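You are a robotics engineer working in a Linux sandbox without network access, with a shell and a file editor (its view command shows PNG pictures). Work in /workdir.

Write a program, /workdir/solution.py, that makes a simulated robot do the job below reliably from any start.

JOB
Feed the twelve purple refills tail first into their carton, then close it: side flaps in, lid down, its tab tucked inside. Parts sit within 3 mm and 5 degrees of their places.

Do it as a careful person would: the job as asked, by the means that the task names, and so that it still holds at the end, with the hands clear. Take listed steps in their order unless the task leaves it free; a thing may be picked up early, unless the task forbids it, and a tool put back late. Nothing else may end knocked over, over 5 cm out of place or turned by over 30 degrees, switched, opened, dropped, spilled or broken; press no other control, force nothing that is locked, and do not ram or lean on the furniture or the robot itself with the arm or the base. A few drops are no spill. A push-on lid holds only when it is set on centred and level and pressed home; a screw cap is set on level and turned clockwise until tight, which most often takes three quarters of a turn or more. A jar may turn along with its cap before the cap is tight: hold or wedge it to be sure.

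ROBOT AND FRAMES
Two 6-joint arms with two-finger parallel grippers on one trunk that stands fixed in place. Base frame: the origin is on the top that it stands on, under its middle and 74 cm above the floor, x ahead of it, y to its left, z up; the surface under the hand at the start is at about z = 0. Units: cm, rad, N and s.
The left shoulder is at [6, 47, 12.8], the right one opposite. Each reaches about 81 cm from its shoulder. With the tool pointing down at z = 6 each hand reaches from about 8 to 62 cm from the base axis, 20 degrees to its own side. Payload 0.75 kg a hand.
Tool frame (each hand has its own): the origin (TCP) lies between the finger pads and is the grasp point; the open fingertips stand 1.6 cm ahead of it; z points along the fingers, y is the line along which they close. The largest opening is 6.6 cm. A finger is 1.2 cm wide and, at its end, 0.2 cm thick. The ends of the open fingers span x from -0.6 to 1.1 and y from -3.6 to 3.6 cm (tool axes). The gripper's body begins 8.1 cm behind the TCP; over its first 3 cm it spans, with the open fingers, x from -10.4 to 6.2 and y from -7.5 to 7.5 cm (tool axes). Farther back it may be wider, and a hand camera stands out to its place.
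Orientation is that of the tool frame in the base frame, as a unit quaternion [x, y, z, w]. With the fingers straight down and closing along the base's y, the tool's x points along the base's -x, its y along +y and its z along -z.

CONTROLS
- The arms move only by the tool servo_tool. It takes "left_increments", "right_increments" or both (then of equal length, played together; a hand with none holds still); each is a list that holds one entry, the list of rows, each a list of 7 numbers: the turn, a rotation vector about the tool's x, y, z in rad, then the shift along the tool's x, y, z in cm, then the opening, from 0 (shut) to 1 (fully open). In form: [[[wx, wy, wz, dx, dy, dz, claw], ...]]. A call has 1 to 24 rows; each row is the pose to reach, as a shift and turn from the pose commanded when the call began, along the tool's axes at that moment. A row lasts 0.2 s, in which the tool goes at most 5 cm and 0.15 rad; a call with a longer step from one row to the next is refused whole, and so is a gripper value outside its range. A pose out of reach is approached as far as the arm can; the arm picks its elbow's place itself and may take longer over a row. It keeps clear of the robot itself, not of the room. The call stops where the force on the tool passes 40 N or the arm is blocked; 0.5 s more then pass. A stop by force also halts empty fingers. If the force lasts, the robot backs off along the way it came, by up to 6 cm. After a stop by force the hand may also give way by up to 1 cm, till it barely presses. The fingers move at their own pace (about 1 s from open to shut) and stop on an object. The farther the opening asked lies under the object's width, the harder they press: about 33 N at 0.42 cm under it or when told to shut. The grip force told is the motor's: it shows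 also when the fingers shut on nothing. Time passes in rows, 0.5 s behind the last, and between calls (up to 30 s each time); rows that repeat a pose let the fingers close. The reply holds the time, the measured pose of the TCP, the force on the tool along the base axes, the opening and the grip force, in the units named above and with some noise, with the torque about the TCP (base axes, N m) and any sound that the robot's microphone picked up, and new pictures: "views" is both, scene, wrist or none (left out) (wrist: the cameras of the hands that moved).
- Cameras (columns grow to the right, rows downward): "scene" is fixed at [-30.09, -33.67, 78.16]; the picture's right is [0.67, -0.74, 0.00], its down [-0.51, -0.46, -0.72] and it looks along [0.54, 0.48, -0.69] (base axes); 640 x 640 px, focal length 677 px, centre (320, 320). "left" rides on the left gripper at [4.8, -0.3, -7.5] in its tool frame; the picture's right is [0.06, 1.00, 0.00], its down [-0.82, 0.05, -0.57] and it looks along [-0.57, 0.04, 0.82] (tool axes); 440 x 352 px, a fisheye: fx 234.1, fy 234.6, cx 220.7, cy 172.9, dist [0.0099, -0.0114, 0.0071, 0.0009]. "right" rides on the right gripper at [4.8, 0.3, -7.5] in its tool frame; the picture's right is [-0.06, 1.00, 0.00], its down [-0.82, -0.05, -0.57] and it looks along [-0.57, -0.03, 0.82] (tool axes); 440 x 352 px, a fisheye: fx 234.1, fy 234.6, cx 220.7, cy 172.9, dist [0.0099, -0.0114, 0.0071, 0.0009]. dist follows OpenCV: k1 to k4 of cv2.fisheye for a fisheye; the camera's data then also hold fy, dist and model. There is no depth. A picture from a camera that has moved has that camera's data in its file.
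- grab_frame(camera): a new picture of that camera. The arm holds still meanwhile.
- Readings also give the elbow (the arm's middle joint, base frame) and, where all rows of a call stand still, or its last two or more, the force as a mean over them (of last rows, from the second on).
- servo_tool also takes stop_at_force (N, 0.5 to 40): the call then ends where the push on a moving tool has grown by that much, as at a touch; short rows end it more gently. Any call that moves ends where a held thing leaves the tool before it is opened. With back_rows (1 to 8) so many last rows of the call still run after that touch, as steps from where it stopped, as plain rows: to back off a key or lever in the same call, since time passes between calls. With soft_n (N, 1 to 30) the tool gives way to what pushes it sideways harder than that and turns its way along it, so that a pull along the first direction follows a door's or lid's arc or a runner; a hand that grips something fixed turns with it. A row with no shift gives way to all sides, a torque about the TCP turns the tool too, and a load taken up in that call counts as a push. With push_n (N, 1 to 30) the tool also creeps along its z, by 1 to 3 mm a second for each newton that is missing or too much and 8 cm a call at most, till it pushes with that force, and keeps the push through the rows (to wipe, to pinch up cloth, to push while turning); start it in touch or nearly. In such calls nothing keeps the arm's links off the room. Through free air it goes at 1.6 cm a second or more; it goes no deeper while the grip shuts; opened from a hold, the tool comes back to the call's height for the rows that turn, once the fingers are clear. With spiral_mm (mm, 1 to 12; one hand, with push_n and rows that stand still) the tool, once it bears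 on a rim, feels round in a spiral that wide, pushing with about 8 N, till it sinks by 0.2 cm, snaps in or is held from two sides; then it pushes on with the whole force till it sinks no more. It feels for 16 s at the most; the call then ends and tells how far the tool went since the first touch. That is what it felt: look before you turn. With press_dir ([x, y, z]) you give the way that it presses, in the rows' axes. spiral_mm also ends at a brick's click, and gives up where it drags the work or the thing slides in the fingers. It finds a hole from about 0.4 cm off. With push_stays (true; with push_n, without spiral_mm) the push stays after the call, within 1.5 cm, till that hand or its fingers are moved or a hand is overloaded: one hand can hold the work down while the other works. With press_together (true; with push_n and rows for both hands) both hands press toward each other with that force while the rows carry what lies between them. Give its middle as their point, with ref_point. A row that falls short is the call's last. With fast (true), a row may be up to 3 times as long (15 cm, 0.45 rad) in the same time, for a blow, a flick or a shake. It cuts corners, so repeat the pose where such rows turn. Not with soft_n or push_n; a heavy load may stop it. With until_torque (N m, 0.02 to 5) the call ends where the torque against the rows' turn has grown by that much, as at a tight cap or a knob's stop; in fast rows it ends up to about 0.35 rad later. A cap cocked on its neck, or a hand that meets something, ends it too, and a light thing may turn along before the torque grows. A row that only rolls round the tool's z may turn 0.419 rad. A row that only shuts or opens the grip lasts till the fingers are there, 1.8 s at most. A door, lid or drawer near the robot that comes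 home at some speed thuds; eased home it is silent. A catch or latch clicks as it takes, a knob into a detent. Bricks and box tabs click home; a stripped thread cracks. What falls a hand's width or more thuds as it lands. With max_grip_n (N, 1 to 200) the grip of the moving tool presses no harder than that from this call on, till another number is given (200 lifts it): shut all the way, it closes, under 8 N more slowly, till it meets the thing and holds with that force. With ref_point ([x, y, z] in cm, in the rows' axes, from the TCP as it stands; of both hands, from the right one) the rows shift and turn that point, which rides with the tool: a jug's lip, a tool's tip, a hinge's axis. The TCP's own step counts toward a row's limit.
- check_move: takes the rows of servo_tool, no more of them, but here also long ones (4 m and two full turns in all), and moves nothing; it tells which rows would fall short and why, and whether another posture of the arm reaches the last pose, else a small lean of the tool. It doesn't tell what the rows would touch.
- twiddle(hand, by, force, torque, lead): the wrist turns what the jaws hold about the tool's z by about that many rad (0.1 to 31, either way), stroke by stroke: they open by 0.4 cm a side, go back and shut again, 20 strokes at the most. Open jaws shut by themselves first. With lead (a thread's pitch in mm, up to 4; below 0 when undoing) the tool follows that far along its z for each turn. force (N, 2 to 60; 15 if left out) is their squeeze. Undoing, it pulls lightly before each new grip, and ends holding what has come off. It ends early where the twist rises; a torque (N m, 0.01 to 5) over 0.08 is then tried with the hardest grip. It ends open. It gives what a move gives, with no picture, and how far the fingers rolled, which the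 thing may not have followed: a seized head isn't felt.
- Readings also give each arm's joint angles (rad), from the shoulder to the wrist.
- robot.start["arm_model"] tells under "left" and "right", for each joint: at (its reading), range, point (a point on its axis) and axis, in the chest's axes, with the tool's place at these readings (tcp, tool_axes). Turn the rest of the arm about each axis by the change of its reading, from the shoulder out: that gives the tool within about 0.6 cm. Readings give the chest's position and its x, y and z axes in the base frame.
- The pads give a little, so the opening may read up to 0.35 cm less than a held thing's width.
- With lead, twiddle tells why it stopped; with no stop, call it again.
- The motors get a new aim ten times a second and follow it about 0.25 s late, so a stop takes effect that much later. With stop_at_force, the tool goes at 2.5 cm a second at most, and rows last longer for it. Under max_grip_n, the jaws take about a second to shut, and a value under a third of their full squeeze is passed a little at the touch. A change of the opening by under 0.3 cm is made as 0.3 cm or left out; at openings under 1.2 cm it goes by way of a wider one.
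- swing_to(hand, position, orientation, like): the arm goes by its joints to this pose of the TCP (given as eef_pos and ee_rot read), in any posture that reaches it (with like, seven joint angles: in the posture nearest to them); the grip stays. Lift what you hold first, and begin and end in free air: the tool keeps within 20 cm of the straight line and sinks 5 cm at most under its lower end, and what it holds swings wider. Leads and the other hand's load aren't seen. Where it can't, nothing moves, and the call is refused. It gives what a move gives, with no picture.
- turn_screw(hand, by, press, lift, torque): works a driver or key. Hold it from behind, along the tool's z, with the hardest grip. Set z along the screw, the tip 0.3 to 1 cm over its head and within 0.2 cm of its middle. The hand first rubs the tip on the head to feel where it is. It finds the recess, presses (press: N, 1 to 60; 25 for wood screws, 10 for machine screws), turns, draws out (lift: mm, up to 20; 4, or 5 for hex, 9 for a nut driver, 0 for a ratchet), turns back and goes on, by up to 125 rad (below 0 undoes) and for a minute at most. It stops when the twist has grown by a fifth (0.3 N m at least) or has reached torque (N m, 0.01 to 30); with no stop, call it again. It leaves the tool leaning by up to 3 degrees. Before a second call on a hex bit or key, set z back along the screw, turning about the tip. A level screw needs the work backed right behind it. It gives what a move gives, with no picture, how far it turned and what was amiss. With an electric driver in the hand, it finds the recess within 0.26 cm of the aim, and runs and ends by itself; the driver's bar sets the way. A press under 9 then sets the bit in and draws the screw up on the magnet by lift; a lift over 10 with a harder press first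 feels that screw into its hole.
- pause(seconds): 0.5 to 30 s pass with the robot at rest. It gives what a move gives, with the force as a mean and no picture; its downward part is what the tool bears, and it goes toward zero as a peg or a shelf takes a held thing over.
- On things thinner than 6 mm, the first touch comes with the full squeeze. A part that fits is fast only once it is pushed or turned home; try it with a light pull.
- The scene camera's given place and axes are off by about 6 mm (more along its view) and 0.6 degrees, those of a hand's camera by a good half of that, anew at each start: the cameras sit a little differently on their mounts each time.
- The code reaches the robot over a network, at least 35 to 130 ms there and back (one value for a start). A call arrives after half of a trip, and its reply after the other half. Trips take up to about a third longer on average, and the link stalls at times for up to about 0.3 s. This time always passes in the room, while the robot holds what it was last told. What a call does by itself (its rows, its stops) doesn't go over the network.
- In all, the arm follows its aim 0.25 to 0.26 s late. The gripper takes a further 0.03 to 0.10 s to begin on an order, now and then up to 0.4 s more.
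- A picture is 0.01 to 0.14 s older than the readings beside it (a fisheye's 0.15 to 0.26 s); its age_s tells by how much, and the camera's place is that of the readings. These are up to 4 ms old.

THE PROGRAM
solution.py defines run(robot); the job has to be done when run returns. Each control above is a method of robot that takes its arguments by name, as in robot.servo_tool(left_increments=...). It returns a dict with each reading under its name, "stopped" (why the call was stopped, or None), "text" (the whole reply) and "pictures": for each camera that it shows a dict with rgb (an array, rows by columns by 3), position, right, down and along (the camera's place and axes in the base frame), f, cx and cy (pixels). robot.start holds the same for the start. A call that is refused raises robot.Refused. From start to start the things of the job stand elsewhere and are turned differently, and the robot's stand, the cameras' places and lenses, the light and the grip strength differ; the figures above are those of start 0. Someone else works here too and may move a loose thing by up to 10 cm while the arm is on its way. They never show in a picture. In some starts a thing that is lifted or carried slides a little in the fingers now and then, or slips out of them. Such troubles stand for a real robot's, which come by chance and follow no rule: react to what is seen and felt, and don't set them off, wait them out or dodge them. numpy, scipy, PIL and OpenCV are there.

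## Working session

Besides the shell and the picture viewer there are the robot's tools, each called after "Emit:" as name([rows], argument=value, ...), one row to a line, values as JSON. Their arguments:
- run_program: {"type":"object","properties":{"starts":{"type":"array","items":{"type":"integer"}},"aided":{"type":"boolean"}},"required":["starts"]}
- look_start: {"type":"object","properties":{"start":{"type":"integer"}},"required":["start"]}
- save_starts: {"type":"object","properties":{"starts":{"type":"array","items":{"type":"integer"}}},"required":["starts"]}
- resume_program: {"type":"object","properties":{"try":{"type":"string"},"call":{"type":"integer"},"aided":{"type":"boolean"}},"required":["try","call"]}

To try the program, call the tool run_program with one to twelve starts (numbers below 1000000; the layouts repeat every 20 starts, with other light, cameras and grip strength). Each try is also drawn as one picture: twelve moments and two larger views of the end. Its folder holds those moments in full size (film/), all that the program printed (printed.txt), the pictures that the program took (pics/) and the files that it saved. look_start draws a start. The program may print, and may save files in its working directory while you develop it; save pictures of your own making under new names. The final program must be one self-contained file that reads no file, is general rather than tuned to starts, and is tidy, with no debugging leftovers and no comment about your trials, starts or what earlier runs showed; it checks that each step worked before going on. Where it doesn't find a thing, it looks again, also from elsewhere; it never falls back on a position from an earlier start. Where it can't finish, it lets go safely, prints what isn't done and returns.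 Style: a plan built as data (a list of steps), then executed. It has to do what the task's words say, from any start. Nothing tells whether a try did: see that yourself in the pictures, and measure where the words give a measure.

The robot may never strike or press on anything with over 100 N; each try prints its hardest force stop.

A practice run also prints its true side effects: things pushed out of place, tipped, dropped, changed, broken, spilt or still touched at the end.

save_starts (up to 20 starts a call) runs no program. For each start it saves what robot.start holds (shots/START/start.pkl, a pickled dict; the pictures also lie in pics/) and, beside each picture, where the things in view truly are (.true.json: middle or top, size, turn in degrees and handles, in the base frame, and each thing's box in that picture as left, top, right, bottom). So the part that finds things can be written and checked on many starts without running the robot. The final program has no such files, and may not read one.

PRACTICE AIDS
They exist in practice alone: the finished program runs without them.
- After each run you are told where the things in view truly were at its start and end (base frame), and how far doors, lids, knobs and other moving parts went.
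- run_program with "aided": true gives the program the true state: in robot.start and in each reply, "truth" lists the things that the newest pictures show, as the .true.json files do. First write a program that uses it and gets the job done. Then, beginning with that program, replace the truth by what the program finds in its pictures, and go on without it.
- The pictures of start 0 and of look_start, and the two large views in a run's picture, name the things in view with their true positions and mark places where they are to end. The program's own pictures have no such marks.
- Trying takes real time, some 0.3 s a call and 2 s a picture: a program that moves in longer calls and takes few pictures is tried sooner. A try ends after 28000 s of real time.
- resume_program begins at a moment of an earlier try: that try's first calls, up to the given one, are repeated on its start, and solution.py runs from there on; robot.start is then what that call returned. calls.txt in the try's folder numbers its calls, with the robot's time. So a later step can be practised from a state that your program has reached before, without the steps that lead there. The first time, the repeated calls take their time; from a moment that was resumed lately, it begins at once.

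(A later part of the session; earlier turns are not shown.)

```bash
cd /workdir/src; ls; wc -l a_geo.py b_board.py c2_arm.py f1_ready.py f2_fill.py f3_comb.py f4_close.py f5_plan.py z2.py; cat f2_fill.py f3_comb.py
```

```text
a_geo.py
b_board.py
c2_arm.py
c_arm.py
closure_ok.txt
d_job.py
e10.py
e11.py
e12.py
e13.py
e14.py
e15.py
e16.py
e17.py
e18.py
e19.py
e20.py
e21.py
e22.py
e23.py
e24.py
e25.py
e26.py
e27.py
e28.py
e29.py
e30.py
e31.py
e32.py
e33.py
e34.py
e35.py
e36.py
e37.py
e38.py
e39.py
e40.py
e41.py
e42.py
e43.py
e44.py
e45.py
e46.py
e47.py
e48.py
e49.py
e5.py
e50.py
e51.py
e52.py
e53.py
e54.py
e55.py
e56.py
e57.py
e58.py
e59.py
e60.py
e61.py
e62.py
e62a.py
e63.py
e64.py
e65.py
e66.py
e67.py
e68.py
e69.py
e7.py
e70.py
e71.py
e72.py
e73.py
e74.py
e75.py
e76.py
e77.py
e78.py
e79.py
e8.py
e80.py
e81.py
e82.py
e83.py
e84.py
e85.py
e86.py
e87.py
e88.py
e89.py
e9.py
e90.py
e91.py
e92.py
e93.py
e94.py
f1_ready.py
f2_fill.py
f3_comb.py
f4_close.py
f5_plan.py
s_state.py
y_close.py
y_fill.py
y_fine.py
y_lean.py
y_ob.py
y_up.py
y_watch.py
z2.py
z_dbg.py
  126 a_geo.py
  193 b_board.py
  324 c2_arm.py
   49 f1_ready.py
  159 f2_fill.py
  106 f3_comb.py
  204 f4_close.py
   81 f5_plan.py
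  135 z2.py
 1377 total
# ---------------------------------------------------------------- the refills

GRASP = 19.3               # the height at which a refill is taken from its rack
CARRY = 22.8               # the height at which a refill's tail travels
ROW = 1.49                 # the y at which a tail is aimed, so that it bears lightly on the side wall
INWARD = 1.0               # degrees by which the head leans off that wall meanwhile
BIAS = {"left": 0.01, "right": 0.16}       # by which a hand's camera puts the tail too far back


class Load:
    """A refill that hangs by its head in an arm's fingers: its tail and its axis in the tool frame."""

    def __init__(self, arm, slot, lean):
        self.arm, self.slot, self.lean = arm, slot, lean
        p, R = arm.pose()
        self.tail = R.T @ (np.array([*slot, SLOT_FOOT]) - p) * [1, 0, 1]
        self.up = unit(R[2] * [1, 0, 1])
        self.reach = (p + R @ TIP)[2] - SLOT_FOOT

    def where(self):
        p, R = self.arm.pose()
        return p + R @ self.tail, R @ self.up

    def pose(self, tail, leaning=False):
        R = (turn(np.radians([-self.arm.side * INWARD, self.lean, 0]) * leaning) @ axes([0, 0, 1], [0, 1, 0])
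             @ axes(self.up, self.arm.tilted(STEEP)[1]).T)
        return np.asarray(tail, float) - R @ self.tail, R

    def bring(self, goal, within, tries, speed):
        for _ in range(tries):
            tail, up = self.where()
            if (abs(tail - goal) < within).all() and abs(up[:2]).max() < 0.011:
                break
            self.arm.move(self.pose(goal), speed=speed)

    def inspect(self, view):
        """Checks in a scene picture that the refill is there and hangs as it was taken."""
        tail, up = self.where()
        angle = swing_of(view, tail + LENGTH * up, up)
        if angle is None and self.arm.width() < 0.08:
            raise Dropped("the fingers hold no refill")
        if angle is not None and abs(angle) > np.radians(3.5):
            swung = turn(self.arm.pose()[1][0] * [0, angle, 0])
            self.tail, self.up = swung @ self.tail, swung @ self.up
            raise Trouble("the refill has swung in the fingers")

    def approach(self, goal, ahead, above, inside=0.0):
        """The pose with the tail short of its goal: ahead of it, above it (both 0 to 1) and farther from the wall."""
        room = np.clip(goal[0] + 1.85, 0.1, 0.8)
        return self.pose(goal + [-room * ahead - inside, self.arm.side * (0.55 * above + inside), 4.5 * above], True)

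    def stroke(self, goal, again):
        """Comes down to the goal aslant, always the same way; again, it first goes back up."""
        back = [(0, 0, 0.35), (0.2, 0.3, 0.35), (0.7, 0.7, 0.25), (1, 1, 0.1)] + [(1, 1)] * 3 if again else []
        self.arm.stroke([self.approach(goal, *at) for at in back + [(t, t) for t in (0.8, 0.6, 0.4, 0.25, 0.1, 0, 0, 0)]])

    def miss(self, goal):
        """How far the refill is from standing upright at the goal; under 1 is near enough."""
        lean = np.degrees(turn_of(self.arm.pose()[1] @ self.pose(goal, True)[1].T))
        return abs(np.r_[(self.where()[0] - goal) / [0.08, 0.15, 0.2], lean / [0.6, 0.25, 0.6]]).max()


def pick(arm, lean):
    """Draws the outermost refill on the arm's side out of its rack."""
    slot = next((slot for slot in arm.cell.slots if slot[1] * arm.side > 0), None)
    if slot is None:
        raise Trouble("no refill is left in the racks on this side")
    x, y = slot[0], abs(slot[1])
    over, head = steep(arm, x, y + 0.7, 22.3), steep(arm, x, y + 0.7, GRASP)
    arm.move(steep(arm, x, y, 26), over, opening=2.6)
    arm.cell.survey()
    arm.look()
    arm.settle(over, 0.3, 1)
    arm.move(head, speed=1.2)
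    arm.settle(head, 0.15, 2)
    arm.look()
    arm.grip(0, 5)
    arm.load = Load(arm, slot, lean)
    arm.cell.slots.remove(slot)
    p, R = arm.pose()
    arm.move((p + [0, 0, 6], R), speed=1.2)


def enter(load, x, y):
    """Carries the refill round the flap, and dips its tail into the mouth at x and y."""
    arm = load.arm
    here = load.where()[0]
    arm.move(load.pose([*here[:2], CARRY]))
    around = [(-3.8, 7 * arm.side), (-3.8, y)] if abs(here[1]) > 4 else []
    arm.move(*(load.pose([*spot, CARRY]) for spot in around + [(x, y)]))
    arm.move(load.pose([x, y, RIM + 1.4]), speed=1)
    view = arm.cell.survey()
    arm.look()
    load.inspect(view)
    load.bring([x, y, RIM + 0.8], [0.15, 0.2, 0.6], 6, 1)
    arm.move(load.pose([x, y, RIM - 1.8]), speed=0.5)
    if load.where()[0][2] > RIM - 1.1:
        arm.move(load.pose(load.where()[0] - [0, 0, 0.8]), speed=0.5)
    if load.where()[0][2] > RIM - 1.0:
        raise Trouble("the refill's tail has caught at the mouth")


def lower(load, x, height):
    """Slides the refill down in front of the others, till it hangs upright over x with the fingertips at that height."""
    arm, mouth = load.arm, load.where()[0]
    goal = np.array([x + BIAS[arm.name], -arm.side * ROW, height - load.reach])
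    p, R = top = load.approach(goal, 1, 1)
    end = p + R @ load.tail
    for z in (15, 11.5):
        arm.move(load.pose([*(end + (mouth - end) * (z - end[2]) / 12)[:2], z]), speed=1)
    arm.move(top, speed=1)
    if not arm.knows_lead():
        arm.leads, trial = [], np.array([min(x, max(x - 1.2, -1.3)), -arm.side * 0.94, goal[2] + 0.8])
        arm.move(load.approach(trial, 1, 1), speed=0.8)
        for i in range(3):
            load.stroke(trial, i > 0)
        arm.locate()
        arm.move(load.approach(trial, 1, 1), load.approach(goal, 1, 1), speed=0.8)
    for i in range(12):
        load.stroke(goal, i > 0)
        if i == 0 or load.miss(goal) < 1 + 0.1 * i:
            arm.locate()
        if load.miss(goal) < 1 + 0.1 * i:
            break
    if load.where()[0][2] > goal[2] + 1:
        raise Trouble("the refill does not slide down")


def let_go(arm):
    arm.load = None
    arm.grip(0.4, 5)
    p, R = arm.pose()
    arm.move((p + [0, 0, 1.6], R), speed=0.4)
    arm.move(steep(arm, -0.3, 0, 24), speed=1)
    arm.move(steep(arm, -0.3, 0, 26.5), opening=5.3)
    arm.locate()
    arm.move(steep(arm, 0, 12, 27))


def feed(cell, attempt, hand, x, height, lean):
    """One refill from its rack to its place at x, in the row across from the hand."""
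    arm = cell.arms[hand]
    for other in cell.arms.values():
        if other is not arm and abs(other.pose()[0][1]) < 22:
            park(other)
    dx, y = ((0, 0.7), (0, 0.4), (-0.25, 0.7), (0.2, 0.7), (-0.4, 0.5), (0.9, 0.8), (1.5, 0.8), (0, 1))[attempt]
    try:
        if arm.load is None:
            pick(arm, lean)
        enter(arm.load, np.clip(x - 0.8, -1.7, -0.3) + dx, -y * arm.side)
    except Dropped:
        cell.slots.insert(0, arm.load.slot)
        arm.load = None
        raise
    with suppress(Dropped):        # from here on, it can only fall into the carton
        lower(arm.load, x, height)
    let_go(arm)


# ---------------------------------------------------------------- standing the refills up

HEAD = 19.5                # the height of a standing refill's top
TIPS_AT = 0.45             # a head farther than this from over its tail has tipped
# The x of the tails, the two rows taking turns. The outer ones stand too near the wall to stay tipped.
TAILS = [1.78, 1.62, 1.08, 0.88, 0.42, 0.22, -0.24, -0.44, -0.92, -1.1, -1.66, -1.8]


def seam_scores(camera, side, heads, tail):
    """How well a pale seam shows against the dark side wall, for each x that its head may have."""
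    image = np.log(blurred(camera.rgb, 0.5).mean(2) + 6)
    down = np.linspace(0.2, 1.6, 10)
    x = heads[:, None] + (tail - heads[:, None]) * down / LENGTH
    ahead, seam, behind = (np.mean([sample(image, camera.project(np.stack(np.broadcast_arrays(
        x + dx, side * y, HEAD - down), -1))) for y in (2.25, 2.4)], axis=(0, 2)) for dx in (-0.16, 0, 0.16))
    return seam - (ahead + behind) / 2 + 0.6 * np.minimum(seam - np.percentile(seam, 5) - 0.3, 0)


def row_tails(arm):
    return np.array(TAILS[arm.side < 0::2])


def find_heads(arm):
    """The x of the heads in the row across from the arm. A seam seen edge on fades, so it takes two views."""
    cameras = []
    for x in (0, -1.2):
        arm.move(steep(arm, x, 1.2, 24.5), opening=4.6)
        cameras.append(arm.look())
    x, tails = np.arange(-2.16, 2.17, 0.04), row_tails(arm)
    scores = [np.mean([seam_scores(camera, -arm.side, x, tail) for camera in cameras], 0) for tail in tails]
    gap, total, trail = x[:, None] - x, scores[0], []
    for r in range(1, len(tails)):
        unpropped = (gap > 0.65) & ((x > tails[r] + TIPS_AT) | (x[:, None] < tails[r - 1] - TIPS_AT))
        options = total[:, None] - 9 * (gap < 0.27) - 0.1 * unpropped
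        trail.append(options.argmax(0))
        total = options.max(0) + scores[r]
    path = [total.argmax()]
    for best in reversed(trail):
        path.insert(0, best[path[0]])
    return x[path]


def face(arm):
    """The lowest corner of the back finger's inner face."""
    p, R = arm.pose()
    return p + R @ TIP + [arm.width() / 2, 0, 0]


def slide_finger(arm, x):
    """Brings the back finger's face to x by the opening alone."""
    goal = np.clip(arm.opening + 2 * (x - face(arm)[0]), 1.3, OPENING)
    steps = int(abs(goal - arm.opening) / 0.3)
    arm.play([(*arm.aim, arm.slack)] * steps, np.linspace(arm.opening, goal, steps + 1)[1:].tolist())


def push_head(arm, start, goal):
    """Sets the back fingertip on a head and slides it to the goal; the heads beyond it go along.

    The front finger stays outside the carton.
    """
    opening, R = 5.0 + np.clip(start - goal, -2.4, 1.1), arm.tilted(32)
    high, over, low = ((np.array([start - opening / 2, -0.9 * arm.side, z]) - R @ TIP, R) for z in (22.5, 21, 19.95))
    arm.move(high, over, speed=1, opening=opening - 0.5)
    arm.settle(over, 0.2, 2)
    arm.move(low, speed=0.25)
    arm.locate()
    slide_finger(arm, start)
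    for _ in range(2):
        p, R = arm.pose()
        if face(arm)[2] > HEAD + 0.05:
            arm.move((p + [start, 0, HEAD - 0.3] - face(arm) * [1, 0, 1], R), speed=0.2)
    arm.relax()
    slide_finger(arm, goal + np.clip(face(arm)[0] - start, -0.1, 0.05))
    p, R = arm.pose()
    arm.move((p + [0, 0, 0.8], R), speed=0.15)
    arm.move((p + [0, 0, 3.5], R), speed=1)


def stand_row(arm):
    """Rights the row across from the arm, two refills at a time; True where it stood already."""
    tails, tried = row_tails(arm), []
    for _ in range(7):
        heads = find_heads(arm)
        back, forward = (np.flatnonzero(way * (heads - tails) > TIPS_AT) for way in (1, -1))
        if len(forward) and forward[0] < 5:
            way, pushed = 1, min(forward[0] + 1, 4)
        elif len(back) and back[-1] > 0:
            way, pushed = -1, max(back[-1] - 1, 1)
        else:
            return not tried
        goal = tails[pushed] + way * 0.1 * (1 + tried.count((way, pushed)))
        tried.append((way, pushed))
        push_head(arm, *((heads[pushed] - 0.03, goal + 0.03) if way < 0 else (heads[pushed] - 0.17, goal - 0.17)))
    return False


def stand_up(cell, attempt):
    """Stands the leaning refills upright, until neither hand sees one that has tipped."""
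    stood = 0
    for arm in [*cell.arms.values()] * 3:
        arm.move(steep(arm, -0.5, 4, 28), opening=4.6)
        stood = stood + 1 if stand_row(arm) else 1
        arm.move(steep(arm, -0.5, 2, 28), steep(arm, 0, 13, 27))
        if stood == 2:
            return
    print("Some refills may still lean off their places.")
```

```bash
cd /workdir/src; cat f4_close.py f5_plan.py z2.py
```

```text
# ---------------------------------------------------------------- the closure
# The carton stands loosely, and a jolt would tip the refills. So the arms keep still
# wherever they can, and the fingers do the work by opening and closing.

HINGE = np.array([2.03, 0.1])              # of the lid: x, and height over the rim


def fingertip(arm, R, x, y, height, opening=0.0):
    """The pose that has the front finger's lowest corner at x and y, and that high over the rim."""
    across = R[:, 1] * np.sign(R[0, 1])
    return np.array([x, y * arm.side, RIM + height]) + across * opening / 2 - R @ TIP, R


def flat(arm, x, y, height, opening, twist, tilt=64):
    """Fingers that come from the side, twisted so that the back one is the higher."""
    return fingertip(arm, arm.tilted(tilt) @ turn([0, 0, np.radians(twist) * arm.side]), x, y, height, opening)


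def rolled(arm, x, height, opening, roll):
    """Fingers that come from above, their ends swung forward by roll."""
    return fingertip(arm, arm.tilted(STEEP, -roll), x, 0, height, opening)


def corner(arm, opening):
    """Where the front finger's lowest corner is at this opening: x, y and height over the rim."""
    p, R = arm.pose()
    return p + R @ TIP - R[:, 1] * np.sign(R[0, 1]) * opening / 2 - [0, 0, RIM]


def work_fingers(arm, reached, first=1.3, last=OPENING):
    """Opens or closes slowly, the arm at rest, until the front finger's corner has reached a place."""
    goal = next((w for w in np.linspace(first, last, 100) if reached(corner(arm, w))), last)
    steps = int(abs(goal - arm.opening) / 0.31)
    arm.play([(*arm.aim, arm.slack)] * steps, np.linspace(arm.opening, goal, steps + 1)[1:].tolist())


def lid_under(tip):
    """The angle, in degrees, of a lid that leans against the lower finger, whose corner is at tip."""
    x, z = (tip[[0, 2]] + [[-1.4, 0.48], [-0.5, 0.08]] - HINGE).T
    return np.degrees(np.arctan2(z, -x) - np.arcsin(np.minimum(1, 0.15 / np.hypot(x, z)))).min()


def press_lid(arm, *angles):
    for angle in angles:
        work_fingers(arm, lambda tip: lid_under(tip) < angle)


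def press_home(arm):
    """Opens the fingers step by step until the lower one sinks no more, and lifts it off."""
    heights = [corner(arm, arm.width())[2]]
    while arm.opening < OPENING - 0.3 and (len(heights) < 3 or heights[-3] - heights[-1] > 0.1):
        arm.grip(arm.opening + 0.3, 2)
        heights.append(corner(arm, arm.width())[2])
    arm.grip(3)


def stand_by(arm):
    arm.move((np.array([0, 14 * arm.side, 27]), arm.tilted(FLAT)), opening=OPENING)


def view_from_above(arm):
    arm.move(steep(arm, 0, -1, 27), opening=OPENING)
    return arm.look()


def crease_tab(cell, attempt):
    """Bends the tab at its crease: the left fingers back the open lid, the right ones sweep over its edge."""
    left, right = cell.arms.values()
    for arm in (left, right):
        arm.move(steep(arm, 0, 10, 28), opening=5)
        arm.look()
    anvil = flat(left, 3.75, 1.85, 2.5, 0, 56, 68)
    left.move(flat(left, 2.5, 3.5, 5, 0, 56, 68), opening=0)
    left.locate()
    left.move(flat(left, 2.7, 1.85, 3, 0, 56, 68), anvil, speed=0.7)
    left.settle(anvil)
    right.move(rolled(right, 6, 7, 0, 35), opening=0)
    right.locate()
    right.move(rolled(right, 6, 4, 0, 35), speed=1)
    right.settle(rolled(right, 6, 4, 0, 35))
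    for x, height, speed in ((4.1, 4, 0.25), (3.6, 3.8, 0.15), (3.3, 3.6, 0.15)):
        right.move(rolled(right, x, height, 0, 35), speed=speed)
    right.move(rolled(right, 3.6, 6, 0, 35), steep(right, 1, 7, 28), speed=1)
    left.move(flat(left, 3, 4.5, 3.4, 0, 56, 68), speed=0.7)
    left.move(steep(left, 0, 9, 28))
    stand_by(right)


def fold_flap(cell, attempt, hand, x, opening, twist):
    """Sweeps the flap on the hand's side inward with the front finger, which stays on it."""
    arm = cell.arms[hand]
    stand_by(arm)
    cell.survey()
    arm.look()
    arm.move(flat(arm, -1, 6, 2, opening, twist), opening=opening)
    arm.locate()
    outside, under, bent, down = (flat(arm, x, y, height, opening, twist)
                                  for y, height in ((5.2, 0.9), (3.6, 0.9), (2.2, 1.5), (0.9, 0.65)))
    arm.move(outside)
    arm.locate()
    arm.settle(outside)
    arm.move(under, bent, speed=0.5)
    arm.move(down, speed=0.5)
    arm.relax()
    arm.locate()
    if np.linalg.norm(arm.pose()[0] - down[0]) > 0.8:
        raise Trouble("the finger has not got onto the flap")


def slide_off(arm, rise):
    p, R = arm.pose()
    arm.move((p + [0, 1.5 * arm.side, rise], R), (p + [0, 4.5 * arm.side, 2 * rise], R), speed=0.4)


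def take_lid(arm):
    """Brings the fingers over the half-shut lid, one above the other, so that opening them presses it down."""
    p, R = over = flat(arm, -0.1, 1.5, 0.2, 6.0, 67, 82)
    arm.move((p + [0, 4 * arm.side, 1.2], R), opening=4)
    arm.locate(noise=0.6)          # little of the board shows from here, so what does must count for more
    arm.move((p + [0, 0, 1.2], R), speed=1, opening=0)
    arm.move(over, speed=0.5)
    arm.locate(noise=0.6)
    arm.settle(over, 0.2)
    arm.relax()
    arm.grip(1.3)
    arm.locate(noise=0.6)


def lower_lid(cell, attempt):
    """The left hand's back finger draws the lid over the flaps; the right hand then takes it over."""
    left, right = cell.arms.values()
    for height, opening, twist in ((0.75, 4.2, 24), (0.65, 3.0, 32)):
        left.glide(flat(left, -0.5, 0.9, height, opening, twist), opening)
    work_fingers(right, lambda tip: tip[2] < 0.36, 5.2)
    for height, opening, twist in ((0.5, 2.3, 38), (0.5, 1.65, 40)):
        left.glide(flat(left, -0.5, 0.9, height, opening, twist), opening)
    left.relax()
    slide_off(right, 0.5)
    take_lid(right)
    slide_off(left, 0.3)


def pinch_tab(arm, x, height, roll):
    """Stands the open fingers astride the lid, and closes them until the front one has pushed the tab to x."""
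    above = rolled(arm, -2.8, 3.8, OPENING, roll)
    arm.move(steep(arm, -3, 7, 25))
    arm.move((above[0] + [0, 4 * arm.side, 0.6], above[1]), opening=OPENING)
    arm.locate()
    arm.move(above)
    arm.locate()
    arm.settle(above)
    arm.move(rolled(arm, -2.8, height + 0.2, OPENING, roll), speed=0.3)
    arm.relax()
    arm.locate()
    work_fingers(arm, lambda tip: tip[0] > -2.4, OPENING, 4.6)
    excess = corner(arm, 4.8)[2] - height
    if excess > 0.12:
        p, R = arm.pose()
        arm.move((p - [0, 0, excess], R), speed=0.2)
        arm.relax()
    work_fingers(arm, lambda tip: tip[0] > x, OPENING, 4.6 if roll > 0 else 4.1)


def leave_tab(arm, roll):
    arm.grip(min(OPENING, arm.opening + 0.35), 2)
    arm.grip(OPENING, 2)
    arm.move(rolled(arm, -3.3, 3, OPENING, roll), speed=1)
    arm.move(steep(arm, 0, 4, 26))


def tuck_tab(cell, attempt):
    """The right hand holds the lid ajar, the left turns the tab under, and the right presses both home.

    A tab that is in, but stands on a refill's head, is pushed on past that head while the lid is pressed.
    """
    left, right = cell.arms.values()
    if attempt > 0:
        left.move(steep(left, 0, 9, 28))
        stand_by(right)
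        take_lid(right)
    press_lid(right, 38, 29)
    if attempt > 0 and cell.ajar < 15:
        pinch_tab(left, -1.7, (0.25, 0.05, 0.4, 0.15)[attempt - 1], -10)
        press_lid(right, 12)
        press_home(right)
        leave_tab(left, -10)
        press_lid(right, 12)
    else:
        pinch_tab(left, -2.06, 0.4, 13)
        press_lid(right, 20, 12)
        leave_tab(left, 13)
    press_home(right)
    stand_by(right)
    cell.call("pause", seconds=2)
    cell.ajar = lid_angle(view_from_above(left))
    if cell.ajar > 4:
        raise Trouble("the lid does not stay down, so its tab is not home")


def clear_hands(cell, attempt):
    for arm in cell.arms.values():
        park(arm)


# ---------------------------------------------------------------- the plan

Step = namedtuple("Step", "words action arguments tries")

# The carton fills from the hinge forward, the two rows taking turns.
# Each refill: the hand, and as it is let go the x of its tail, the height of the fingertips and its lean
# toward the hinge. The first two are let go high, clear of the lid, and their tails swing on to their places.
HEIGHTS = [22.0, 22.0, 20.8, 20.3] + [19.95] * 6 + [20.4] * 2
REFILLS = [(("left", "right")[n % 2], x - 0.27 * (n < 2), HEIGHTS[n], 1.8 * (n < 2)) for n, x in enumerate(TAILS)]

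PLAN = [
    Step("find the board", find_work, (), 4),
    Step("bring the hands over the racks", take_posture, (), 3),
    Step("sight the carton with the left hand", learn_offsets, ("left",), 3),
    Step("sight the carton with the right hand", learn_offsets, ("right",), 3),
    *(Step(f"feed refill {n + 1}", feed, refill, 8) for n, refill in enumerate(REFILLS)),
    Step("crease the tab", crease_tab, (), 2),
    Step("stand the refills upright", stand_up, (), 2),
    Step("fold in the right flap", fold_flap, ("right", 0.1, 5.6, 80), 3),
    Step("fold in the left flap", fold_flap, ("left", -0.5, OPENING, 20), 3),
    Step("bring the lid down", lower_lid, (), 1),
    Step("tuck in the tab", tuck_tab, (), 5),
    Step("clear the hands", clear_hands, (), 2),
]


def withdraw(arm):
    """Lifts the hand straight up, clear of the work; an empty hand first loosens its fingers."""
    p, R = arm.pose()
    if arm.load is None:
        arm.grip(min(OPENING, arm.width() + 1), max_grip_n=200)
        lifted = p + [0, 0, max(0.0, 27 - p[2])]
        arm.move((lifted, R), (lifted + [0, 5 * arm.side * (abs(p[1]) < 10), 0], R), speed=1)
    else:
        arm.move((p + [0, 0, max(0.0, CARRY - arm.load.where()[0][2])], R), speed=1)


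def put_back(arm):
    """Stands the refill in hand in its rack again. The fingers open only once its tail is in the slot."""
    load = arm.load
    here, (x, y) = load.where()[0], load.slot
    arm.move(*(load.pose([*spot, CARRY]) for spot in ((-3.8, here[1]), (-3.8, 7 * arm.side), (x, y))))
    for dx, dy in ((0, 0), (0, 0.3), (0, -0.3), (0.2, 0), (-0.2, 0), (0, 0.6), (0, -0.6)):
        arm.move(load.pose([x + dx, y + dy, RACK + 3]), speed=1.2)
        arm.locate()
        load.bring([x + dx, y + dy, RACK + 0.7], [0.1, 0.12, 0.4], 6, 0.6)
        arm.move(load.pose([x + dx, y + dy, RACK - 1.5]), speed=0.4)
        if load.where()[0][2] < RACK - 0.8:
            arm.move(load.pose([x, y, SLOT_FOOT + 0.5]), speed=0.5)
            arm.load = None
            break
    withdraw(arm)


def carry_out(cell, step):
    """Tries a step until it has worked; False where it never does."""
    for attempt in range(step.tries):
        try:
            step.action(cell, attempt, *step.arguments)
            return True
        except (Trouble, cell.robot.Refused) as trouble:
            print(f"{step.words}: {trouble}")
        for arm in reversed(cell.arms.values()):
            if arm.name in step.arguments or not step.arguments:
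                with suppress(Trouble, cell.robot.Refused):
                    withdraw(arm)
    return False


def run(robot):
    cell = Cell(robot)
    for number, step in enumerate(PLAN):
        if not carry_out(cell, step):
            for arm in cell.arms.values():
                with suppress(Trouble, robot.Refused):
                    withdraw(arm)
                    if arm.load is not None:
                        put_back(arm)
            print("Not done:", "; ".join(left.words for left in PLAN[number:]))
            return
    print("Done: twelve refills are in the carton, and it is closed.")

# ---- development hooks
import pickle,sys,zlib,base64,json
np.set_printoptions(precision=2,suppress=True,linewidth=170)
class D: n=0; truth=None; O=None; cell=None; step=''; S=None; first=0; last=99; watch=True
def log(name,*a): print(*a,file=open(name+'.txt','a'))
_call=Cell.call
def call(self,control,**a):
    r=_call(self,control,**a); D.n+=1; D.cell=self
    if D.O is None and self.robot.start.get('truth'):
        for t in self.robot.start['truth']:
            if t['name'].endswith('lid'): D.O=np.array([18.8,t['pivot'][1],0])
    if r.get('truth') and control=='grab_frame': D.truth=r['truth']
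    if r.get('stopped'): print(f'[{D.n}] STOP',D.step,r['stopped'][:70])
    return r
Cell.call=call
def keep(arm,cam,tag):
    pickle.dump(dict(rgb=cam.rgb,p=cam.p,R=cam.R,f=cam.f,c=cam.c,k=cam.k,arm=arm.name,pose=arm.pose(),truth=D.truth,O=D.O),open(f'{D.n:04d}_{arm.name[0]}_{tag}.pkl','wb'))
def dump(tag):
    if D.truth: log('truth',json.dumps(dict(tag=tag,n=D.n,O=D.O.tolist(),truth=D.truth)))
def rods():
    if not D.truth: return []
    T=[(*(np.array(t['centre'])-D.O),t['tilt'],(t['yaw']+90)%180-90) for t in D.truth if t['name']=='purple ink refill']
    return sorted([r for r in T if abs(r[1])<4 and r[2]<20],key=lambda r:-r[0])
def pivot():
    for t in D.truth or []:
        if t['name'].endswith('lid'): return 'c%+.0f%+.0f'%tuple(10*(np.array(t['pivot'])-D.O-[2.1,0,0])[:2])
    return 'c?'
def leans():
    S=rods()
    return pivot()+' '+' '.join('%d'%round(10*r[0]) for r in S)+' L'+''.join('%d'%min(9,abs(90-r[3])) for r in S)+' y'+''.join('%d'%max(0,round(abs(r[1])*10-10)) for r in S)
def angles():
    d={t['name'][18:]:t for t in D.truth or [] if 'now' in t}
    return ' '.join('%s%.0f'%(k[:3],v['now']) for k,v in sorted(d.items()))
def tips(a):
    p,R=a.pose(); c=R[:,1]*np.sign(R[0,1]); w=a.width()
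    return 'F%s w%.2f'%((p+R@TIP-c*w/2)-[0,0,RIM],w)
def watch(arm,tag):
    if D.watch and D.truth:
        arm.cell.picture('scene')
        log('ob',D.n,arm.name[0],tag,tips(arm),angles(),pivot(),'L'+''.join('%d'%min(9,abs(90-r[3])) for r in rods()))
def after(name,tag=None,who=None):
    f=globals()[name]
    def g(*a,**k):
        r=f(*a,**k); watch(a[0] if isinstance(a[0],Arm) else a[0].arms[who or a[2]],tag or name); return r
    globals()[name]=g
_locate=Arm.locate
def locate(self,**k):
    p0,R0=self.pose(); cam=_locate(self,**k); p,R=self.pose(); by=sys._getframe(1).f_code.co_name
    log('locate',f'[{D.n}] {self.name[0]} {D.step}','LOST' if cam is None else '',p,'jump',p-p0,np.degrees(turn_of(R@R0.T)).round(1))
    if by=='let_go': dump(D.step); log('fill',D.n,D.step[12:],leans()); keep(self,cam or self.camera(),'fill')
    if by=='lower' and self.load and D.truth:
        tail,up=self.load.where(); mid=tail+9*up; c=min(rods(),key=lambda t:np.linalg.norm(t[:3]-mid))
        log('held',D.n,D.step,self.name[0],'low',np.array(c[:3])-mid,c[3],'strokes',len(self.leads))
    if by=='look' and sys._getframe(2).f_code.co_name=='find_heads' and cam: keep(self,cam,'heads')
    return cam
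Arm.locate=locate
_above=view_from_above
def view_from_above(arm):
    cam=_above(arm); keep(arm,cam,'top'); log('ob',D.n,'TOP %.1f'%lid_angle(cam),flap_shows(cam,1),flap_shows(cam,-1),angles(),pivot()); return cam
_fh=find_heads
def true_heads(side):
    R=[(t['centre'][0]-D.O[0],-9*abs(np.cos(np.radians(t['tilt'])))*np.cos(np.radians(t['yaw']))) for t in D.truth or [] if t['name']=='purple ink refill' and 0<(t['centre'][1]-D.O[1])*side<4]
    return np.array([a+b for a,b in sorted(R,reverse=True)])
def find_heads(arm):
    h=_fh(arm); dump('heads'); log('ob',D.n,arm.name[0],'HEADS',h.round(1),'true',true_heads(-arm.side).round(1),leans()); return h
_ph=push_head
def push_head(arm,a,b):
    log('ob',D.n,arm.name[0],'  push %.2f -> %.2f'%(a,b)); _ph(arm,a,b)
_inspect=Load.inspect
def inspect(self,view):
    if D.truth:
        tail,up=self.where(); mid=tail+9*up
        c,tilt=min([(np.array(t['centre'])-D.O,t['tilt']) for t in D.truth if t['name']=='purple ink refill'],key=lambda t:np.linalg.norm(t[0]-mid))
        log('held',D.n,D.step,self.arm.name[0],'mouth',c-mid,tilt,'w %.2f'%self.arm.width())
    return _inspect(self,view)
Load.inspect=inspect
def state_of(cell,number):
    cam=lambda c:{k:v for k,v in c.__dict__.items() if k!='rgb'}
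    d=dict(cell=dict({k:v for k,v in cell.__dict__.items() if k not in('robot','state','arms')},view=cam(cell.view)),O=D.O,n=D.n,number=number,arms={h:dict({k:v for k,v in a.__dict__.items() if k not in('cell','mount','offsets','given','brightest')},
        mount=cam(a.mount),offsets=(a.offsets.seen,a.offsets.firmness,a.offsets.pull)) for h,a in cell.arms.items()})
    print('STATE',D.n,repr(base64.b85encode(zlib.compress(pickle.dumps(d)))),file=open(f'state_{number}_{D.n}.txt','w'))
def restore(robot,S):
    S=pickle.loads(zlib.decompress(base64.b85decode(S)))
    def cam(d): m=Camera.__new__(Camera); m.__dict__.update(d); m.rgb=np.zeros((352,440,3),np.uint8); return m
    cell=Cell.__new__(Cell); cell.robot=robot; cell.state=dict(robot.start); cell.__dict__.update(S['cell']); cell.view=cam(cell.view); cell.arms={}
    if 'left_eef_pos' not in robot.start: cell.state.update(robot.pause(seconds=.5))
    D.n=S['n']; D.O=S['O']; D.first=S['number']
    for h,s in S['arms'].items():
        a=Arm.__new__(Arm); a.cell=cell; s=dict(s); a.mount=cam(s.pop('mount')); a.offsets=o=Offsets(); o.seen,o.firmness,o.pull=s.pop('offsets'); a.__dict__.update(s); cell.arms[h]=a
        firm=block_diag(*o.firmness); inv=np.linalg.inv(np.eye(len(firm))+firm@o.kernel(o.seen,o.seen)); o.weights,o.gain=inv@np.concatenate(o.pull),inv@firm
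    return cell
_carry=carry_out
def carry_out(cell,step):
    number=PLAN.index(step)+D.first; D.step=step.words
    if number in (4,16,17,18) and cell.view is not None: state_of(cell,number)
    ok=_carry(cell,step)
    if 16<=number<21: watch(cell.arms[step.arguments[0] if step.arguments else 'right'],'== '+step.words)
    return ok
after('work_fingers','fingers'); after('slide_off'); after('press_home')
_run=run
def run(robot):
    global Cell
    if D.S:
        cell=restore(robot,D.S); Cell=lambda robot:cell; del PLAN[:D.first]
    del PLAN[D.last-D.first:]
    _run(robot); print(angles())
_grip=Arm.grip
def grip(self,*a,**k):
    _grip(self,*a,**k)
    if sys._getframe(1).f_code.co_name=='push_head': pass
Arm.grip=grip
_slide=slide_finger
def slide_finger(arm,x):
    a=face(arm); _slide(arm,x)
    if a[2]<19.7 and D.truth:
        arm.camera(); log('ob',D.n,'    slid',a,face(arm),true_heads(-arm.side).round(1),pivot())

_kl=Arm.knows_lead
def knows_lead(self):
    k=_kl(self); log('lead',D.n,D.step,self.name[0],k,self.lead()*[1,1,1,57,57,57],(self.leads or [np.zeros(6)])[-1]*[1,1,1,57,57,57],self.joints()); return k
Arm.knows_lead=knows_lead

after('leave_tab')
_glide=Arm.glide
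def glide(self,*a,**k):
    _glide(self,*a,**k); watch(self,'glide')
Arm.glide=glide
def stand_up2(cell,attempt):
    stand_up(cell,attempt)
    if D.force and int(cell.robot.start['left_eef_pos'][0]*100)%2:
        arm=cell.arms['left']; arm.move(steep(arm,-0.5,4,28),opening=4.6); h=find_heads(arm); log('ob','FORCED'); print('forced')
        push_head(arm,h[3]-0.2 if h[3]-h[4]<.5 else h[4]+0.2,-1.6); arm.move(steep(arm,-0.5,2,28),steep(arm,0,13,27))
D.force=True
PLAN[17]=PLAN[17]._replace(action=stand_up2)
```

```bash
cd /workdir/src; cat c2_arm.py f1_ready.py
```

```text
# ---------------------------------------------------------------- the arms

OPENING = 6.6
# A finger's outline as its hand's camera sees it, wide open, in the tool frame.
FINGER = np.array([[1.852, 5.299, -3.171], [0.858, 3.332, 1.637], [-0.105, 3.286, 1.532], [-2.067, 3.772, -4.5]])
TIP = np.array([-0.1, 0, 1.55])            # the lowest corner of the shut fingers
POSTURE = [0.8, -0.4, 0, 2.0, 0.5, 0.9, 2.3]
DEAD_BAND = np.array([4, 8, 5.5, 3.5, 3.5, 3.5]) * 1e-3   # rad that a joint trails its aim by friction
STROKE_SLACK = DEAD_BAND * [-1, 1, 1, 1, -1, -1]          # the same at the end of a stroke
SAG = 1.0                  # by which a hand hangs under its aim


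class Trouble(Exception):
    """A step could not be done."""


class Dropped(Trouble):
    """The refill has left the fingers."""


def fit_fingers(given, brightness):
    """A hand camera laid onto the outline of its open fingers, and the share of the worse one that matches."""
    points, tangents = [], []
    for side in (1, -1):
        corners = FINGER * [1, side, 1]
        for i, (first, last, count) in enumerate([(0.05, 0.92, 14), (0.25, 0.75, 5), (0.04, 0.95, 24)]):
            edge = corners[i + 1] - corners[i]
            points += [corners[i] + t * edge for t in np.linspace(first, last, count)]
            tangents += [side * unit(edge)] * count
    points, tangents = np.array(points), np.array(tangents)
    stiffness = np.diag(1 / np.array([0.9, 0.9, 1.2, 0.0105, 0.0105, 0.0105]) ** 2)
    strain = np.zeros(6)
    for reach in (20, 12, 6, 3, 2):
        camera = given.nudged(strain)
        uv, n, _ = camera.normals(points, tangents)
        offset, rise = steepest_rise(np.sqrt(brightness), uv, n, reach)
        good = rise > 0.3 * np.median(rise)
        step, rest = robust_step(camera.slopes(points[good], n[good]), offset[good],
                                 max(0.5, reach / 5), stiffness, strain)
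        strain = strain + step
    good[good] = abs(rest) < 0.7
    return given.nudged(strain), good.reshape(2, -1).mean(1).min()


def past_fingers(mount, width):
    """1 where a hand's camera sees past its own fingers, else 0."""
    height, breadth = mount.rgb.shape[:2]
    free = np.ones((height, breadth), np.uint8)
    for side, far in ((1, breadth + 50), (-1, -50)):
        a, b, c, d = (FINGER - [0, (OPENING - width) / 2, 0]) * [1, side, 1]
        uv = mount.project([a, (a + b) / 2, b, c, d, d + 0.45 * (d - c)])
        corners = np.vstack([[far, uv[0, 1] - 12], uv[0] - [0, 10], uv[1:],
                             [uv[-1, 0], height + 50], [far, height + 50]])
        cv2.fillPoly(free, [np.round(corners).astype(np.int32)], 0)
    return cv2.erode(free, np.ones((9, 9), np.uint8)).astype(np.float32)


class Offsets:
    """How far a hand truly is from its readings (a shift and a turn, base frame).

    This is a smooth function of the hand's pose, learnt from all its pictures as a Gaussian
    process. The board may drift meanwhile; its age counts how far it may have done so.
    """

    SPREAD = np.diag(np.array([1.2, 1.2, 1.2, 0.05, 0.05, 0.05]) ** 2)
    DRIFT = np.diag(np.array([0.01, 0.01, 0, 0, 0, 0.0002]) ** 2)

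    def __init__(self):
        self.seen, self.firmness, self.pull = np.zeros((0, 13)), [], []
        self.weights, self.gain = np.zeros(0), np.zeros((0, 0))

    @staticmethod
    def key(p, R, age):
        return np.r_[p / 40, R.ravel() / 1.8, age][None]

    def kernel(self, a, b):
        d = cdist(a[:, :12], b[:, :12])
        smooth = 1 + np.exp(-d * d / 2) + 0.003 * np.exp(-3 * d)
        return np.kron(smooth, self.SPREAD) + np.kron(np.minimum.outer(a[:, 12], b[:, 12]), self.DRIFT)

    def mean(self, key):
        return self.kernel(key, self.seen) @ self.weights

    def doubt(self, key):
        k = self.kernel(key, self.seen)
        return self.kernel(key, key) - k @ self.gain @ k.T

    def learn(self, key, offset, firmness):
        """Takes in the offset that a picture gave when weighed against what was known."""
        self.pull.append(firmness @ offset + np.linalg.solve(self.doubt(key), offset - self.mean(key)))
        self.firmness.append(firmness)
        self.seen = np.vstack([self.seen, key])
        firm = block_diag(*self.firmness)
        inverse = np.linalg.inv(np.eye(len(firm)) + firm @ self.kernel(self.seen, self.seen))
        self.weights, self.gain = inverse @ np.concatenate(self.pull), inverse @ firm


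class Arm:
    """One arm, steered in the board's frame. Its camera tells how far the readings are off."""

    def __init__(self, cell, name):
        self.cell, self.name = cell, name
        self.side = 1 if name == "left" else -1
        start = cell.robot.start
        self.model = {key: np.array(value) for key, value in start["arm_model"][name].items()}
        camera, (p, R) = Camera(start["pictures"][name]), self.reading()
        self.given = self.mount = camera.at(R.T @ (camera.p - p), R.T @ camera.R)
        self.brightest = blurred(camera.rgb).mean(2)
        self.offsets = Offsets()
        self.aim, self.slack, self.opening = self.reading(), np.zeros(6), OPENING
        self.meant = None          # where the last move led, had nothing held the tool back
        self.load, self.leads = None, []

    def reading(self):
        state = self.cell.state
        return (np.array(state[self.name + "_eef_pos"], float),
                Rotation.from_quat(state[self.name + "_ee_rot"]).as_matrix())

    def width(self):
        return self.cell.state[self.name + "_grip_width"]

    def joints(self):
        return np.array(self.cell.state[self.name + "_joint angles"], float)

    def pose(self):
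        """Where the tool truly is on the board."""
        p, R = self.reading()
        offset = self.offsets.mean(Offsets.key(p, R, self.cell.age))
        return self.cell.axes.T @ (p + offset[:3] - self.cell.origin), self.cell.axes.T @ turn(offset[3:]) @ R

    def as_read(self, p, R):
        """What the readings are where the tool truly is at this pose on the board."""
        true = read = self.cell.origin + self.cell.axes @ p, self.cell.axes @ R
        for _ in range(3):
            offset = self.offsets.mean(Offsets.key(*read, self.cell.age))
            read = true[0] - offset[:3], turn(-offset[3:]) @ true[1]
        return read

    def tilted(self, tilt, roll=0.0):
        """Fingers closing along x, leaning by tilt toward this arm, their ends swung to +x by roll."""
        s, c = np.sin(np.radians(tilt)), np.cos(np.radians(tilt))
        return turn([0, -np.radians(roll), 0]) @ axes([0, -self.side * s, -c], [0, -self.side * c, s])

    def jacobian(self, joints):
        model, R, t, lines = self.model, np.eye(3), np.zeros(3), []
        for axis, point, angle in zip(model["axis"], model["point"], joints - model["at"]):
            lines.append((R @ axis, R @ point + t))
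            step = turn(axis * angle)
            t, R = t + R @ (point - step @ point), R @ step
        tcp = R @ model["tcp"] + t
        return np.array([np.r_[np.cross(a, tcp - o), a] for a, o in lines if a.any()]).T

    def aims(self, start, way, speed, least=1):
        """Aims that lead the tool from start (as read) along the way, each joint's friction allowed for."""
        joints = self.joints()
        driven = self.model["axis"].any(1)
        p, R = start
        lead, lead_turn, slack = self.aim[0] - p, self.aim[1] @ R.T, self.slack
        for goal, goal_R in (self.as_read(*pose) for pose in way):
            step = np.r_[goal - p, turn_of(goal_R @ R.T)]
            count = max(least, int(max(np.linalg.norm(step[:3]) / speed, np.linalg.norm(step[3:]) / 0.1)) + 1)
            for _ in range(count):
                p, R = p + step[:3] / count, turn(step[3:] / count) @ R
                J = self.jacobian(joints)
                change = np.linalg.lstsq(J, step / count, rcond=1e-4)[0]
                joints[driven] += change
                slack = np.where(abs(change) * count > 0.001, DEAD_BAND * np.sign(change), slack)
                extra = J @ (slack - self.slack)
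                yield p + lead + extra[:3], turn(extra[3:]) @ lead_turn @ R, slack

    def play(self, aims, openings=None, **options):
        """Sends the aims, with an opening in cm for each; False where card sliding off a finger cut that short."""
        steps = list(zip(aims, openings or [self.opening] * len(aims)))
        for i in range(0, len(steps), 24):
            p0, R0 = self.aim
            part = steps[i:i + 24]
            rows = [np.r_[turn_of(R0.T @ R), R0.T @ (p - p0), opening / OPENING].tolist() for (p, R, _), opening in part]
            stopped = self.cell.call("servo_tool", **{self.name + "_increments": [rows]}, **options)["stopped"]
            (p, R, self.slack), self.opening = part[-1]
            self.aim = self.reading() if stopped else (p, R)
            if stopped:
                self.meant = self.pose()
                if "held thing" not in stopped:
                    raise Trouble(stopped)
                if self.load is not None:
                    raise Dropped("the refill has slipped out")
                arm = self.cell.arms["left" if "left hand" in stopped else "right"]
                arm.aim = p, R = arm.reading()
                arm.play([(p + [0, 0, SAG], R, arm.slack)] * 2)
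                return False
        return True

    def move(self, *way, speed=2.5, opening=None, **options):
        """Goes through the poses (position, axes) at speed cm a row."""
        if opening is not None:
            self.opening = opening
        aims = list(self.aims(self.reading(), way, speed))
        self.meant = way[-1]
        if not self.play(aims + aims[-1:], **options):
            self.move(way[-1], speed=speed)

    def glide(self, pose, opening=0.0, pressing=False, **options):
        """Goes slowly to the pose, the opening in step. A pressing tool does not make up for its lag."""
        aims = list(self.aims(self.as_read(*self.meant) if pressing else self.reading(), [pose], 1.0, 6))
        openings = np.linspace(self.opening, opening, len(aims) + 1)[1:].tolist()
        self.meant = pose
        if not self.play(aims + aims[-1:], openings + [opening], **options):
            self.move(pose, speed=0.5)

    def miss(self, pose):
        """How far the tool is from the pose, in cm, a turn counted at 15 cm from it."""
        p, R = self.pose()
        return max(np.linalg.norm(p - pose[0]), 15 * np.linalg.norm(turn_of(pose[1] @ R.T)))

    def settle(self, pose, within=0.12, tries=3):
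        for _ in range(tries):
            if self.miss(pose) < within:
                break
            self.move(pose, speed=1.5)
        self.meant = pose

    def relax(self):
        """Takes the strain off the joints, so that the tool stays put."""
        slack = np.clip(self.slack, -0.2 * DEAD_BAND, 0.2 * DEAD_BAND)
        step = self.jacobian(self.joints()) @ (slack - self.slack)
        self.play([(self.aim[0] + step[:3], turn(step[3:]) @ self.aim[1], slack)])

    def lead(self):
        p, R = self.reading()
        return np.r_[self.aim[0] - p, turn_of(self.aim[1] @ R.T)]

    def knows_lead(self):
        """Whether the last strokes still tell how far the aim has to lead the tool."""
        return bool(self.leads) and (abs(self.lead() - self.leads[-1]) < [1.5, 1.5, 1.5, 0.04, 0.04, 0.04]).all()

    def stroke(self, poses):
        """Plays a row for each pose. Like strokes trail alike, so the last ones tell how far to lead this one."""
        lead = np.mean(self.leads[-5:] or [self.lead()], 0)
        self.play([(p + lead[:3], turn(lead[3:]) @ R, STROKE_SLACK) for p, R in (self.as_read(*pose) for pose in poses)])
        self.leads.append(self.lead())

    def grip(self, opening, rows=4, **options):
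        self.opening = opening
        self.play([(*self.aim, self.slack)] * rows, **options)

    def swing(self, pose):
        p, R = self.as_read(*pose)
        self.cell.call("swing_to", hand=self.name, position=p.tolist(), like=POSTURE,
                       orientation=Rotation.from_matrix(R).as_quat().tolist())
        self.cell.call("pause", seconds=1)
        self.aim, self.slack = (p, R), np.zeros(6)

    def calibrate(self):
        """Finds how the camera sits on the hand. Only the fingers stay dark in all pictures."""
        self.brightest = np.maximum(self.brightest, blurred(self.camera().rgb).mean(2))
        self.mount, match = fit_fingers(self.given, self.brightest)
        if match < 0.7:
            raise Trouble(f"the {self.name} hand's camera does not make out its fingers")

    def camera(self):
        """A new picture, placed on the board by the readings."""
        p, R = self.pose()
        return Camera(self.cell.picture(self.name)).at(p + R @ self.mount.p, R @ self.mount.R)

    def locate(self, noise=EDGE_NOISE):
        """Corrects the readings by a picture of the board; returns the camera, or None."""
        cell, guess = self.cell, self.camera()
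        p, R = self.reading()
        key, free = Offsets.key(p, R, cell.age), past_fingers(self.mount, self.width())
        to_nudge = np.kron(np.eye(2), cell.axes.T)
        to_nudge[:3, 3:] = cell.axes.T @ np.cross(np.eye(3), R @ self.mount.p).T
        doubt = to_nudge @ self.offsets.doubt(key) @ to_nudge.T
        span = min(9, int(np.degrees(3 * np.sqrt(doubt.diagonal()[3:].max()))))
        start = aim(guess, cell.slots, free, span) if span > 1 else guess
        camera, match, firmness = fit_board(start, cell.slots, free, guess, noise ** 2 * np.linalg.inv(doubt))
        if match < 0.6:
            return None
        true_R = cell.axes @ camera.R @ self.mount.R.T
        offset = np.r_[cell.origin + cell.axes @ camera.p - true_R @ self.mount.p - p, turn_of(true_R @ R.T)]
        self.offsets.learn(key, offset, to_nudge.T @ firmness @ to_nudge / noise ** 2)
        cell.age += 1
        return camera

    def look(self):
        """Like locate, for places where the hand must not go on unless it has seen the board."""
        camera = self.locate() or self.locate()
        if camera is None:
            raise Trouble(f"the {self.name} hand's camera does not find the board")
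        return camera


class Cell:
    """The robot, its newest readings and what is known of the board."""

    def __init__(self, robot):
        self.robot, self.state = robot, dict(robot.start)
        self.origin, self.axes, self.view = np.zeros(3), np.eye(3), None
        self.slots, self.age = list(SLOTS), 0
        self.ajar = 90             # the lid's angle, in degrees, when it was last seen
        self.arms = {name: Arm(self, name) for name in ("left", "right")}

    def call(self, control, **arguments):
        reply = getattr(self.robot, control)(**arguments)
        self.state.update(reply)
        return reply

    def picture(self, camera):
        return self.call("grab_frame", camera=camera)["pictures"][camera]

    def survey(self):
        """A new scene picture placed in the board's frame, which follows the board where that has moved."""
        camera, known = Camera(self.picture("scene")), self.view
        view = find_board(camera, self.slots, known)
        if view is None:
            return known and camera.at(known.p, known.R)
        ends = np.array([[0, 22, 6], [0, -22, 6]])
        moved = known is not None and abs(view.project(ends) - known.project(ends)).max() > 2.5
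        if known is None or moved:
            self.view, (self.origin, self.axes) = view, board_frame(camera, view)
        if moved:
            self.age += 2500
            raise Trouble("the board has moved")
        return view


# ---------------------------------------------------------------- getting ready

STEEP, FLAT = 40, 68       # degrees by which the fingers lean from straight down


def steep(arm, x, y, z):
    """A pose with y counted toward the arm's own side."""
    return np.array([x, y * arm.side, z], float), arm.tilted(STEEP)


def park(arm):
    arm.move(steep(arm, 0, 25, 29), opening=OPENING)


def find_work(cell, attempt):
    if cell.survey() is None:
        for arm in cell.arms.values():
            arm.move((np.array([30 - 6 * attempt, arm.side * (26 + 6 * attempt), 36]), arm.pose()[1]))
        raise Trouble("the board is not in view")


def take_posture(cell, attempt):
    """Brings each hand over its own racks, in the posture in which it works."""
    for arm in cell.arms.values():
        p, R = arm.pose()
        arm.move((np.array([8, arm.side * max(22, abs(p[1])), 33]), R))
    for arm in cell.arms.values():
        view = steep(arm, 0, 20 - 3 * attempt, 30 + attempt)
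        arm.swing(view)
        arm.calibrate()
        arm.locate()
        arm.settle(view, 0.3)
        arm.look()
    for arm in cell.arms.values():
        park(arm)


def learn_offsets(cell, attempt, hand):
    """Looks at the board from where the hand will let a refill go, and from where it will hold one up."""
    arm = cell.arms[hand]
    arm.move(steep(arm, 0, 10, 29), steep(arm, -1, -1, 27))
    arm.look()
    arm.move(steep(arm, -1, -1, 38.5))
    arm.look()
    park(arm)
```

```bash
cd /workdir; grep -n "REFILLS" -B8 -A8 final_v2.py | sed -n 1,60p; cat an1.py; ls runs | tail -12; sed -n '/^def lower(/,/^def feed/p' final_v2.py
```

```text
984-
985-
986-# ---------------------------------------------------------------- the plan
987-
988-Step = namedtuple("Step", "words action arguments tries")
989-
990-# The carton fills from the hinge forward, the two rows taking turns to go first.
991-# Each refill: the hand, the x at which it enters, the x of its tail, and the height it is let go at.
992:REFILLS = [(("left", "right", "right", "left")[n % 4], min(-0.2, 0.22 - 0.17 * n),
993-            min(1.0, 1.15 - 0.59 * (n // 2) - 0.2 * (n % 2)), 5.6 if n < 4 else 5.1) for n in range(12)]
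994-
995-PLAN = [
996-    Step("find the board", find_work, (), 4),
997-    Step("bring the hands over the racks", take_posture, (), 3),
998-    Step("sight the carton with the left hand", learn_offsets, ("left",), 3),
999-    Step("sight the carton with the right hand", learn_offsets, ("right",), 3),
1000:    *(Step(f"feed refill {n + 1}", feed, refill, 5) for n, refill in enumerate(REFILLS)),
1001-    Step("fold in the right flap", fold_flap, ("right", -0.9, 0.0, 10), 3),
1002-    Step("fold in the left flap", fold_flap, ("left", -0.6, OPENING, 16), 3),
1003-    Step("bring the lid down", lower_lid, (), 1),
1004-    Step("tuck in the tab", tuck_tab, (), 8),
1005-    Step("clear the hands", clear_hands, (), 2),
1006-]
1007-
1008-
import json,sys,glob,numpy as np
np.set_printoptions(precision=2,suppress=True,linewidth=190)
for d in sorted(sum([glob.glob(f'runs/{a}_start*') for a in sys.argv[1:]],[])):
    try: L=[json.loads(l) for l in open(d+'/truth.txt')]
    except: continue
    lid=[]
    for e in L:
        if e['tag'].startswith('feed'):
            lid+=[t['now'] for t in e['truth'] if t['name'].endswith('lid')][:1] or [0]
    print(d[5:],'lid',' '.join('%.0f'%a for a in lid))
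    e=L[-1]; O=np.array(e['O'])
    R=[(*(np.array(t['centre'])-O),t['tilt'],(t['yaw']+90)%180-90) for t in e['truth'] if t['name']=='purple ink refill']
    for s in (-1,1):
        S=np.array(sorted([r for r in R if 0<r[1]*s<4],reverse=True))
        if len(S): print('   ',s,'x',S[:,0],'y',S[:,1]*s,'tilt',(90-S[:,3]).round(0),'yaw',S[:,4].round(0))
146_start6042
146_start6063
146_start6085
146_start6176
147_start1384
147_start6000
147_start6042
147_start6063
147_start6085
147_start6107
147_start6129
147_start6176
def lower(load, x, y, height):
    """Slides the refill down in front of the others, and sets its tail over x and y."""
    arm = load.arm
    mouth, low, out = load.where()[0][0], max(x - 0.4, -2.1), np.sign(y)
    middle = mouth + (low - mouth) * (0.5 if low < mouth else 0.3)
    arm.move(load.pose([mouth, 0.9 * out, 17]), load.pose([middle, 1.05 * out, 14], 0.5),
             load.pose([low, 1.1 * out, 8], 1.3), load.pose([low, 1.1 * out, height + 0.9], LEAN), speed=0.8)
    arm.locate()
    load.bring([max(x - 0.25, -2.1), 1.1 * out, height], [0.25, 0.2, 0.3], 3, 0.4, LEAN)
    if load.where()[0][2] > height + 1:
        raise Trouble("the refill does not slide down")
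    arm.creep(load.tail, [x, y])


def let_go(arm, tight):
    """Opens a little and draws off. A refill that a tight place holds up is taken again and pushed down."""
    arm.load = None
    arm.grip(0.8)
    p, R = arm.pose()
    if tight:
        arm.grip(0)
        arm.move((p - [0, 0, 0.9], R), speed=0.5)
        arm.grip(0.8)
    arm.move((p + [0, 0, 2.5], R), speed=1)
    arm.move(steep(arm, 0.3, 0, 26), opening=5.3)
    arm.locate()
    arm.move(steep(arm, 0, 12, 27))


def feed(cell, attempt, hand, mouth, place, height):
```

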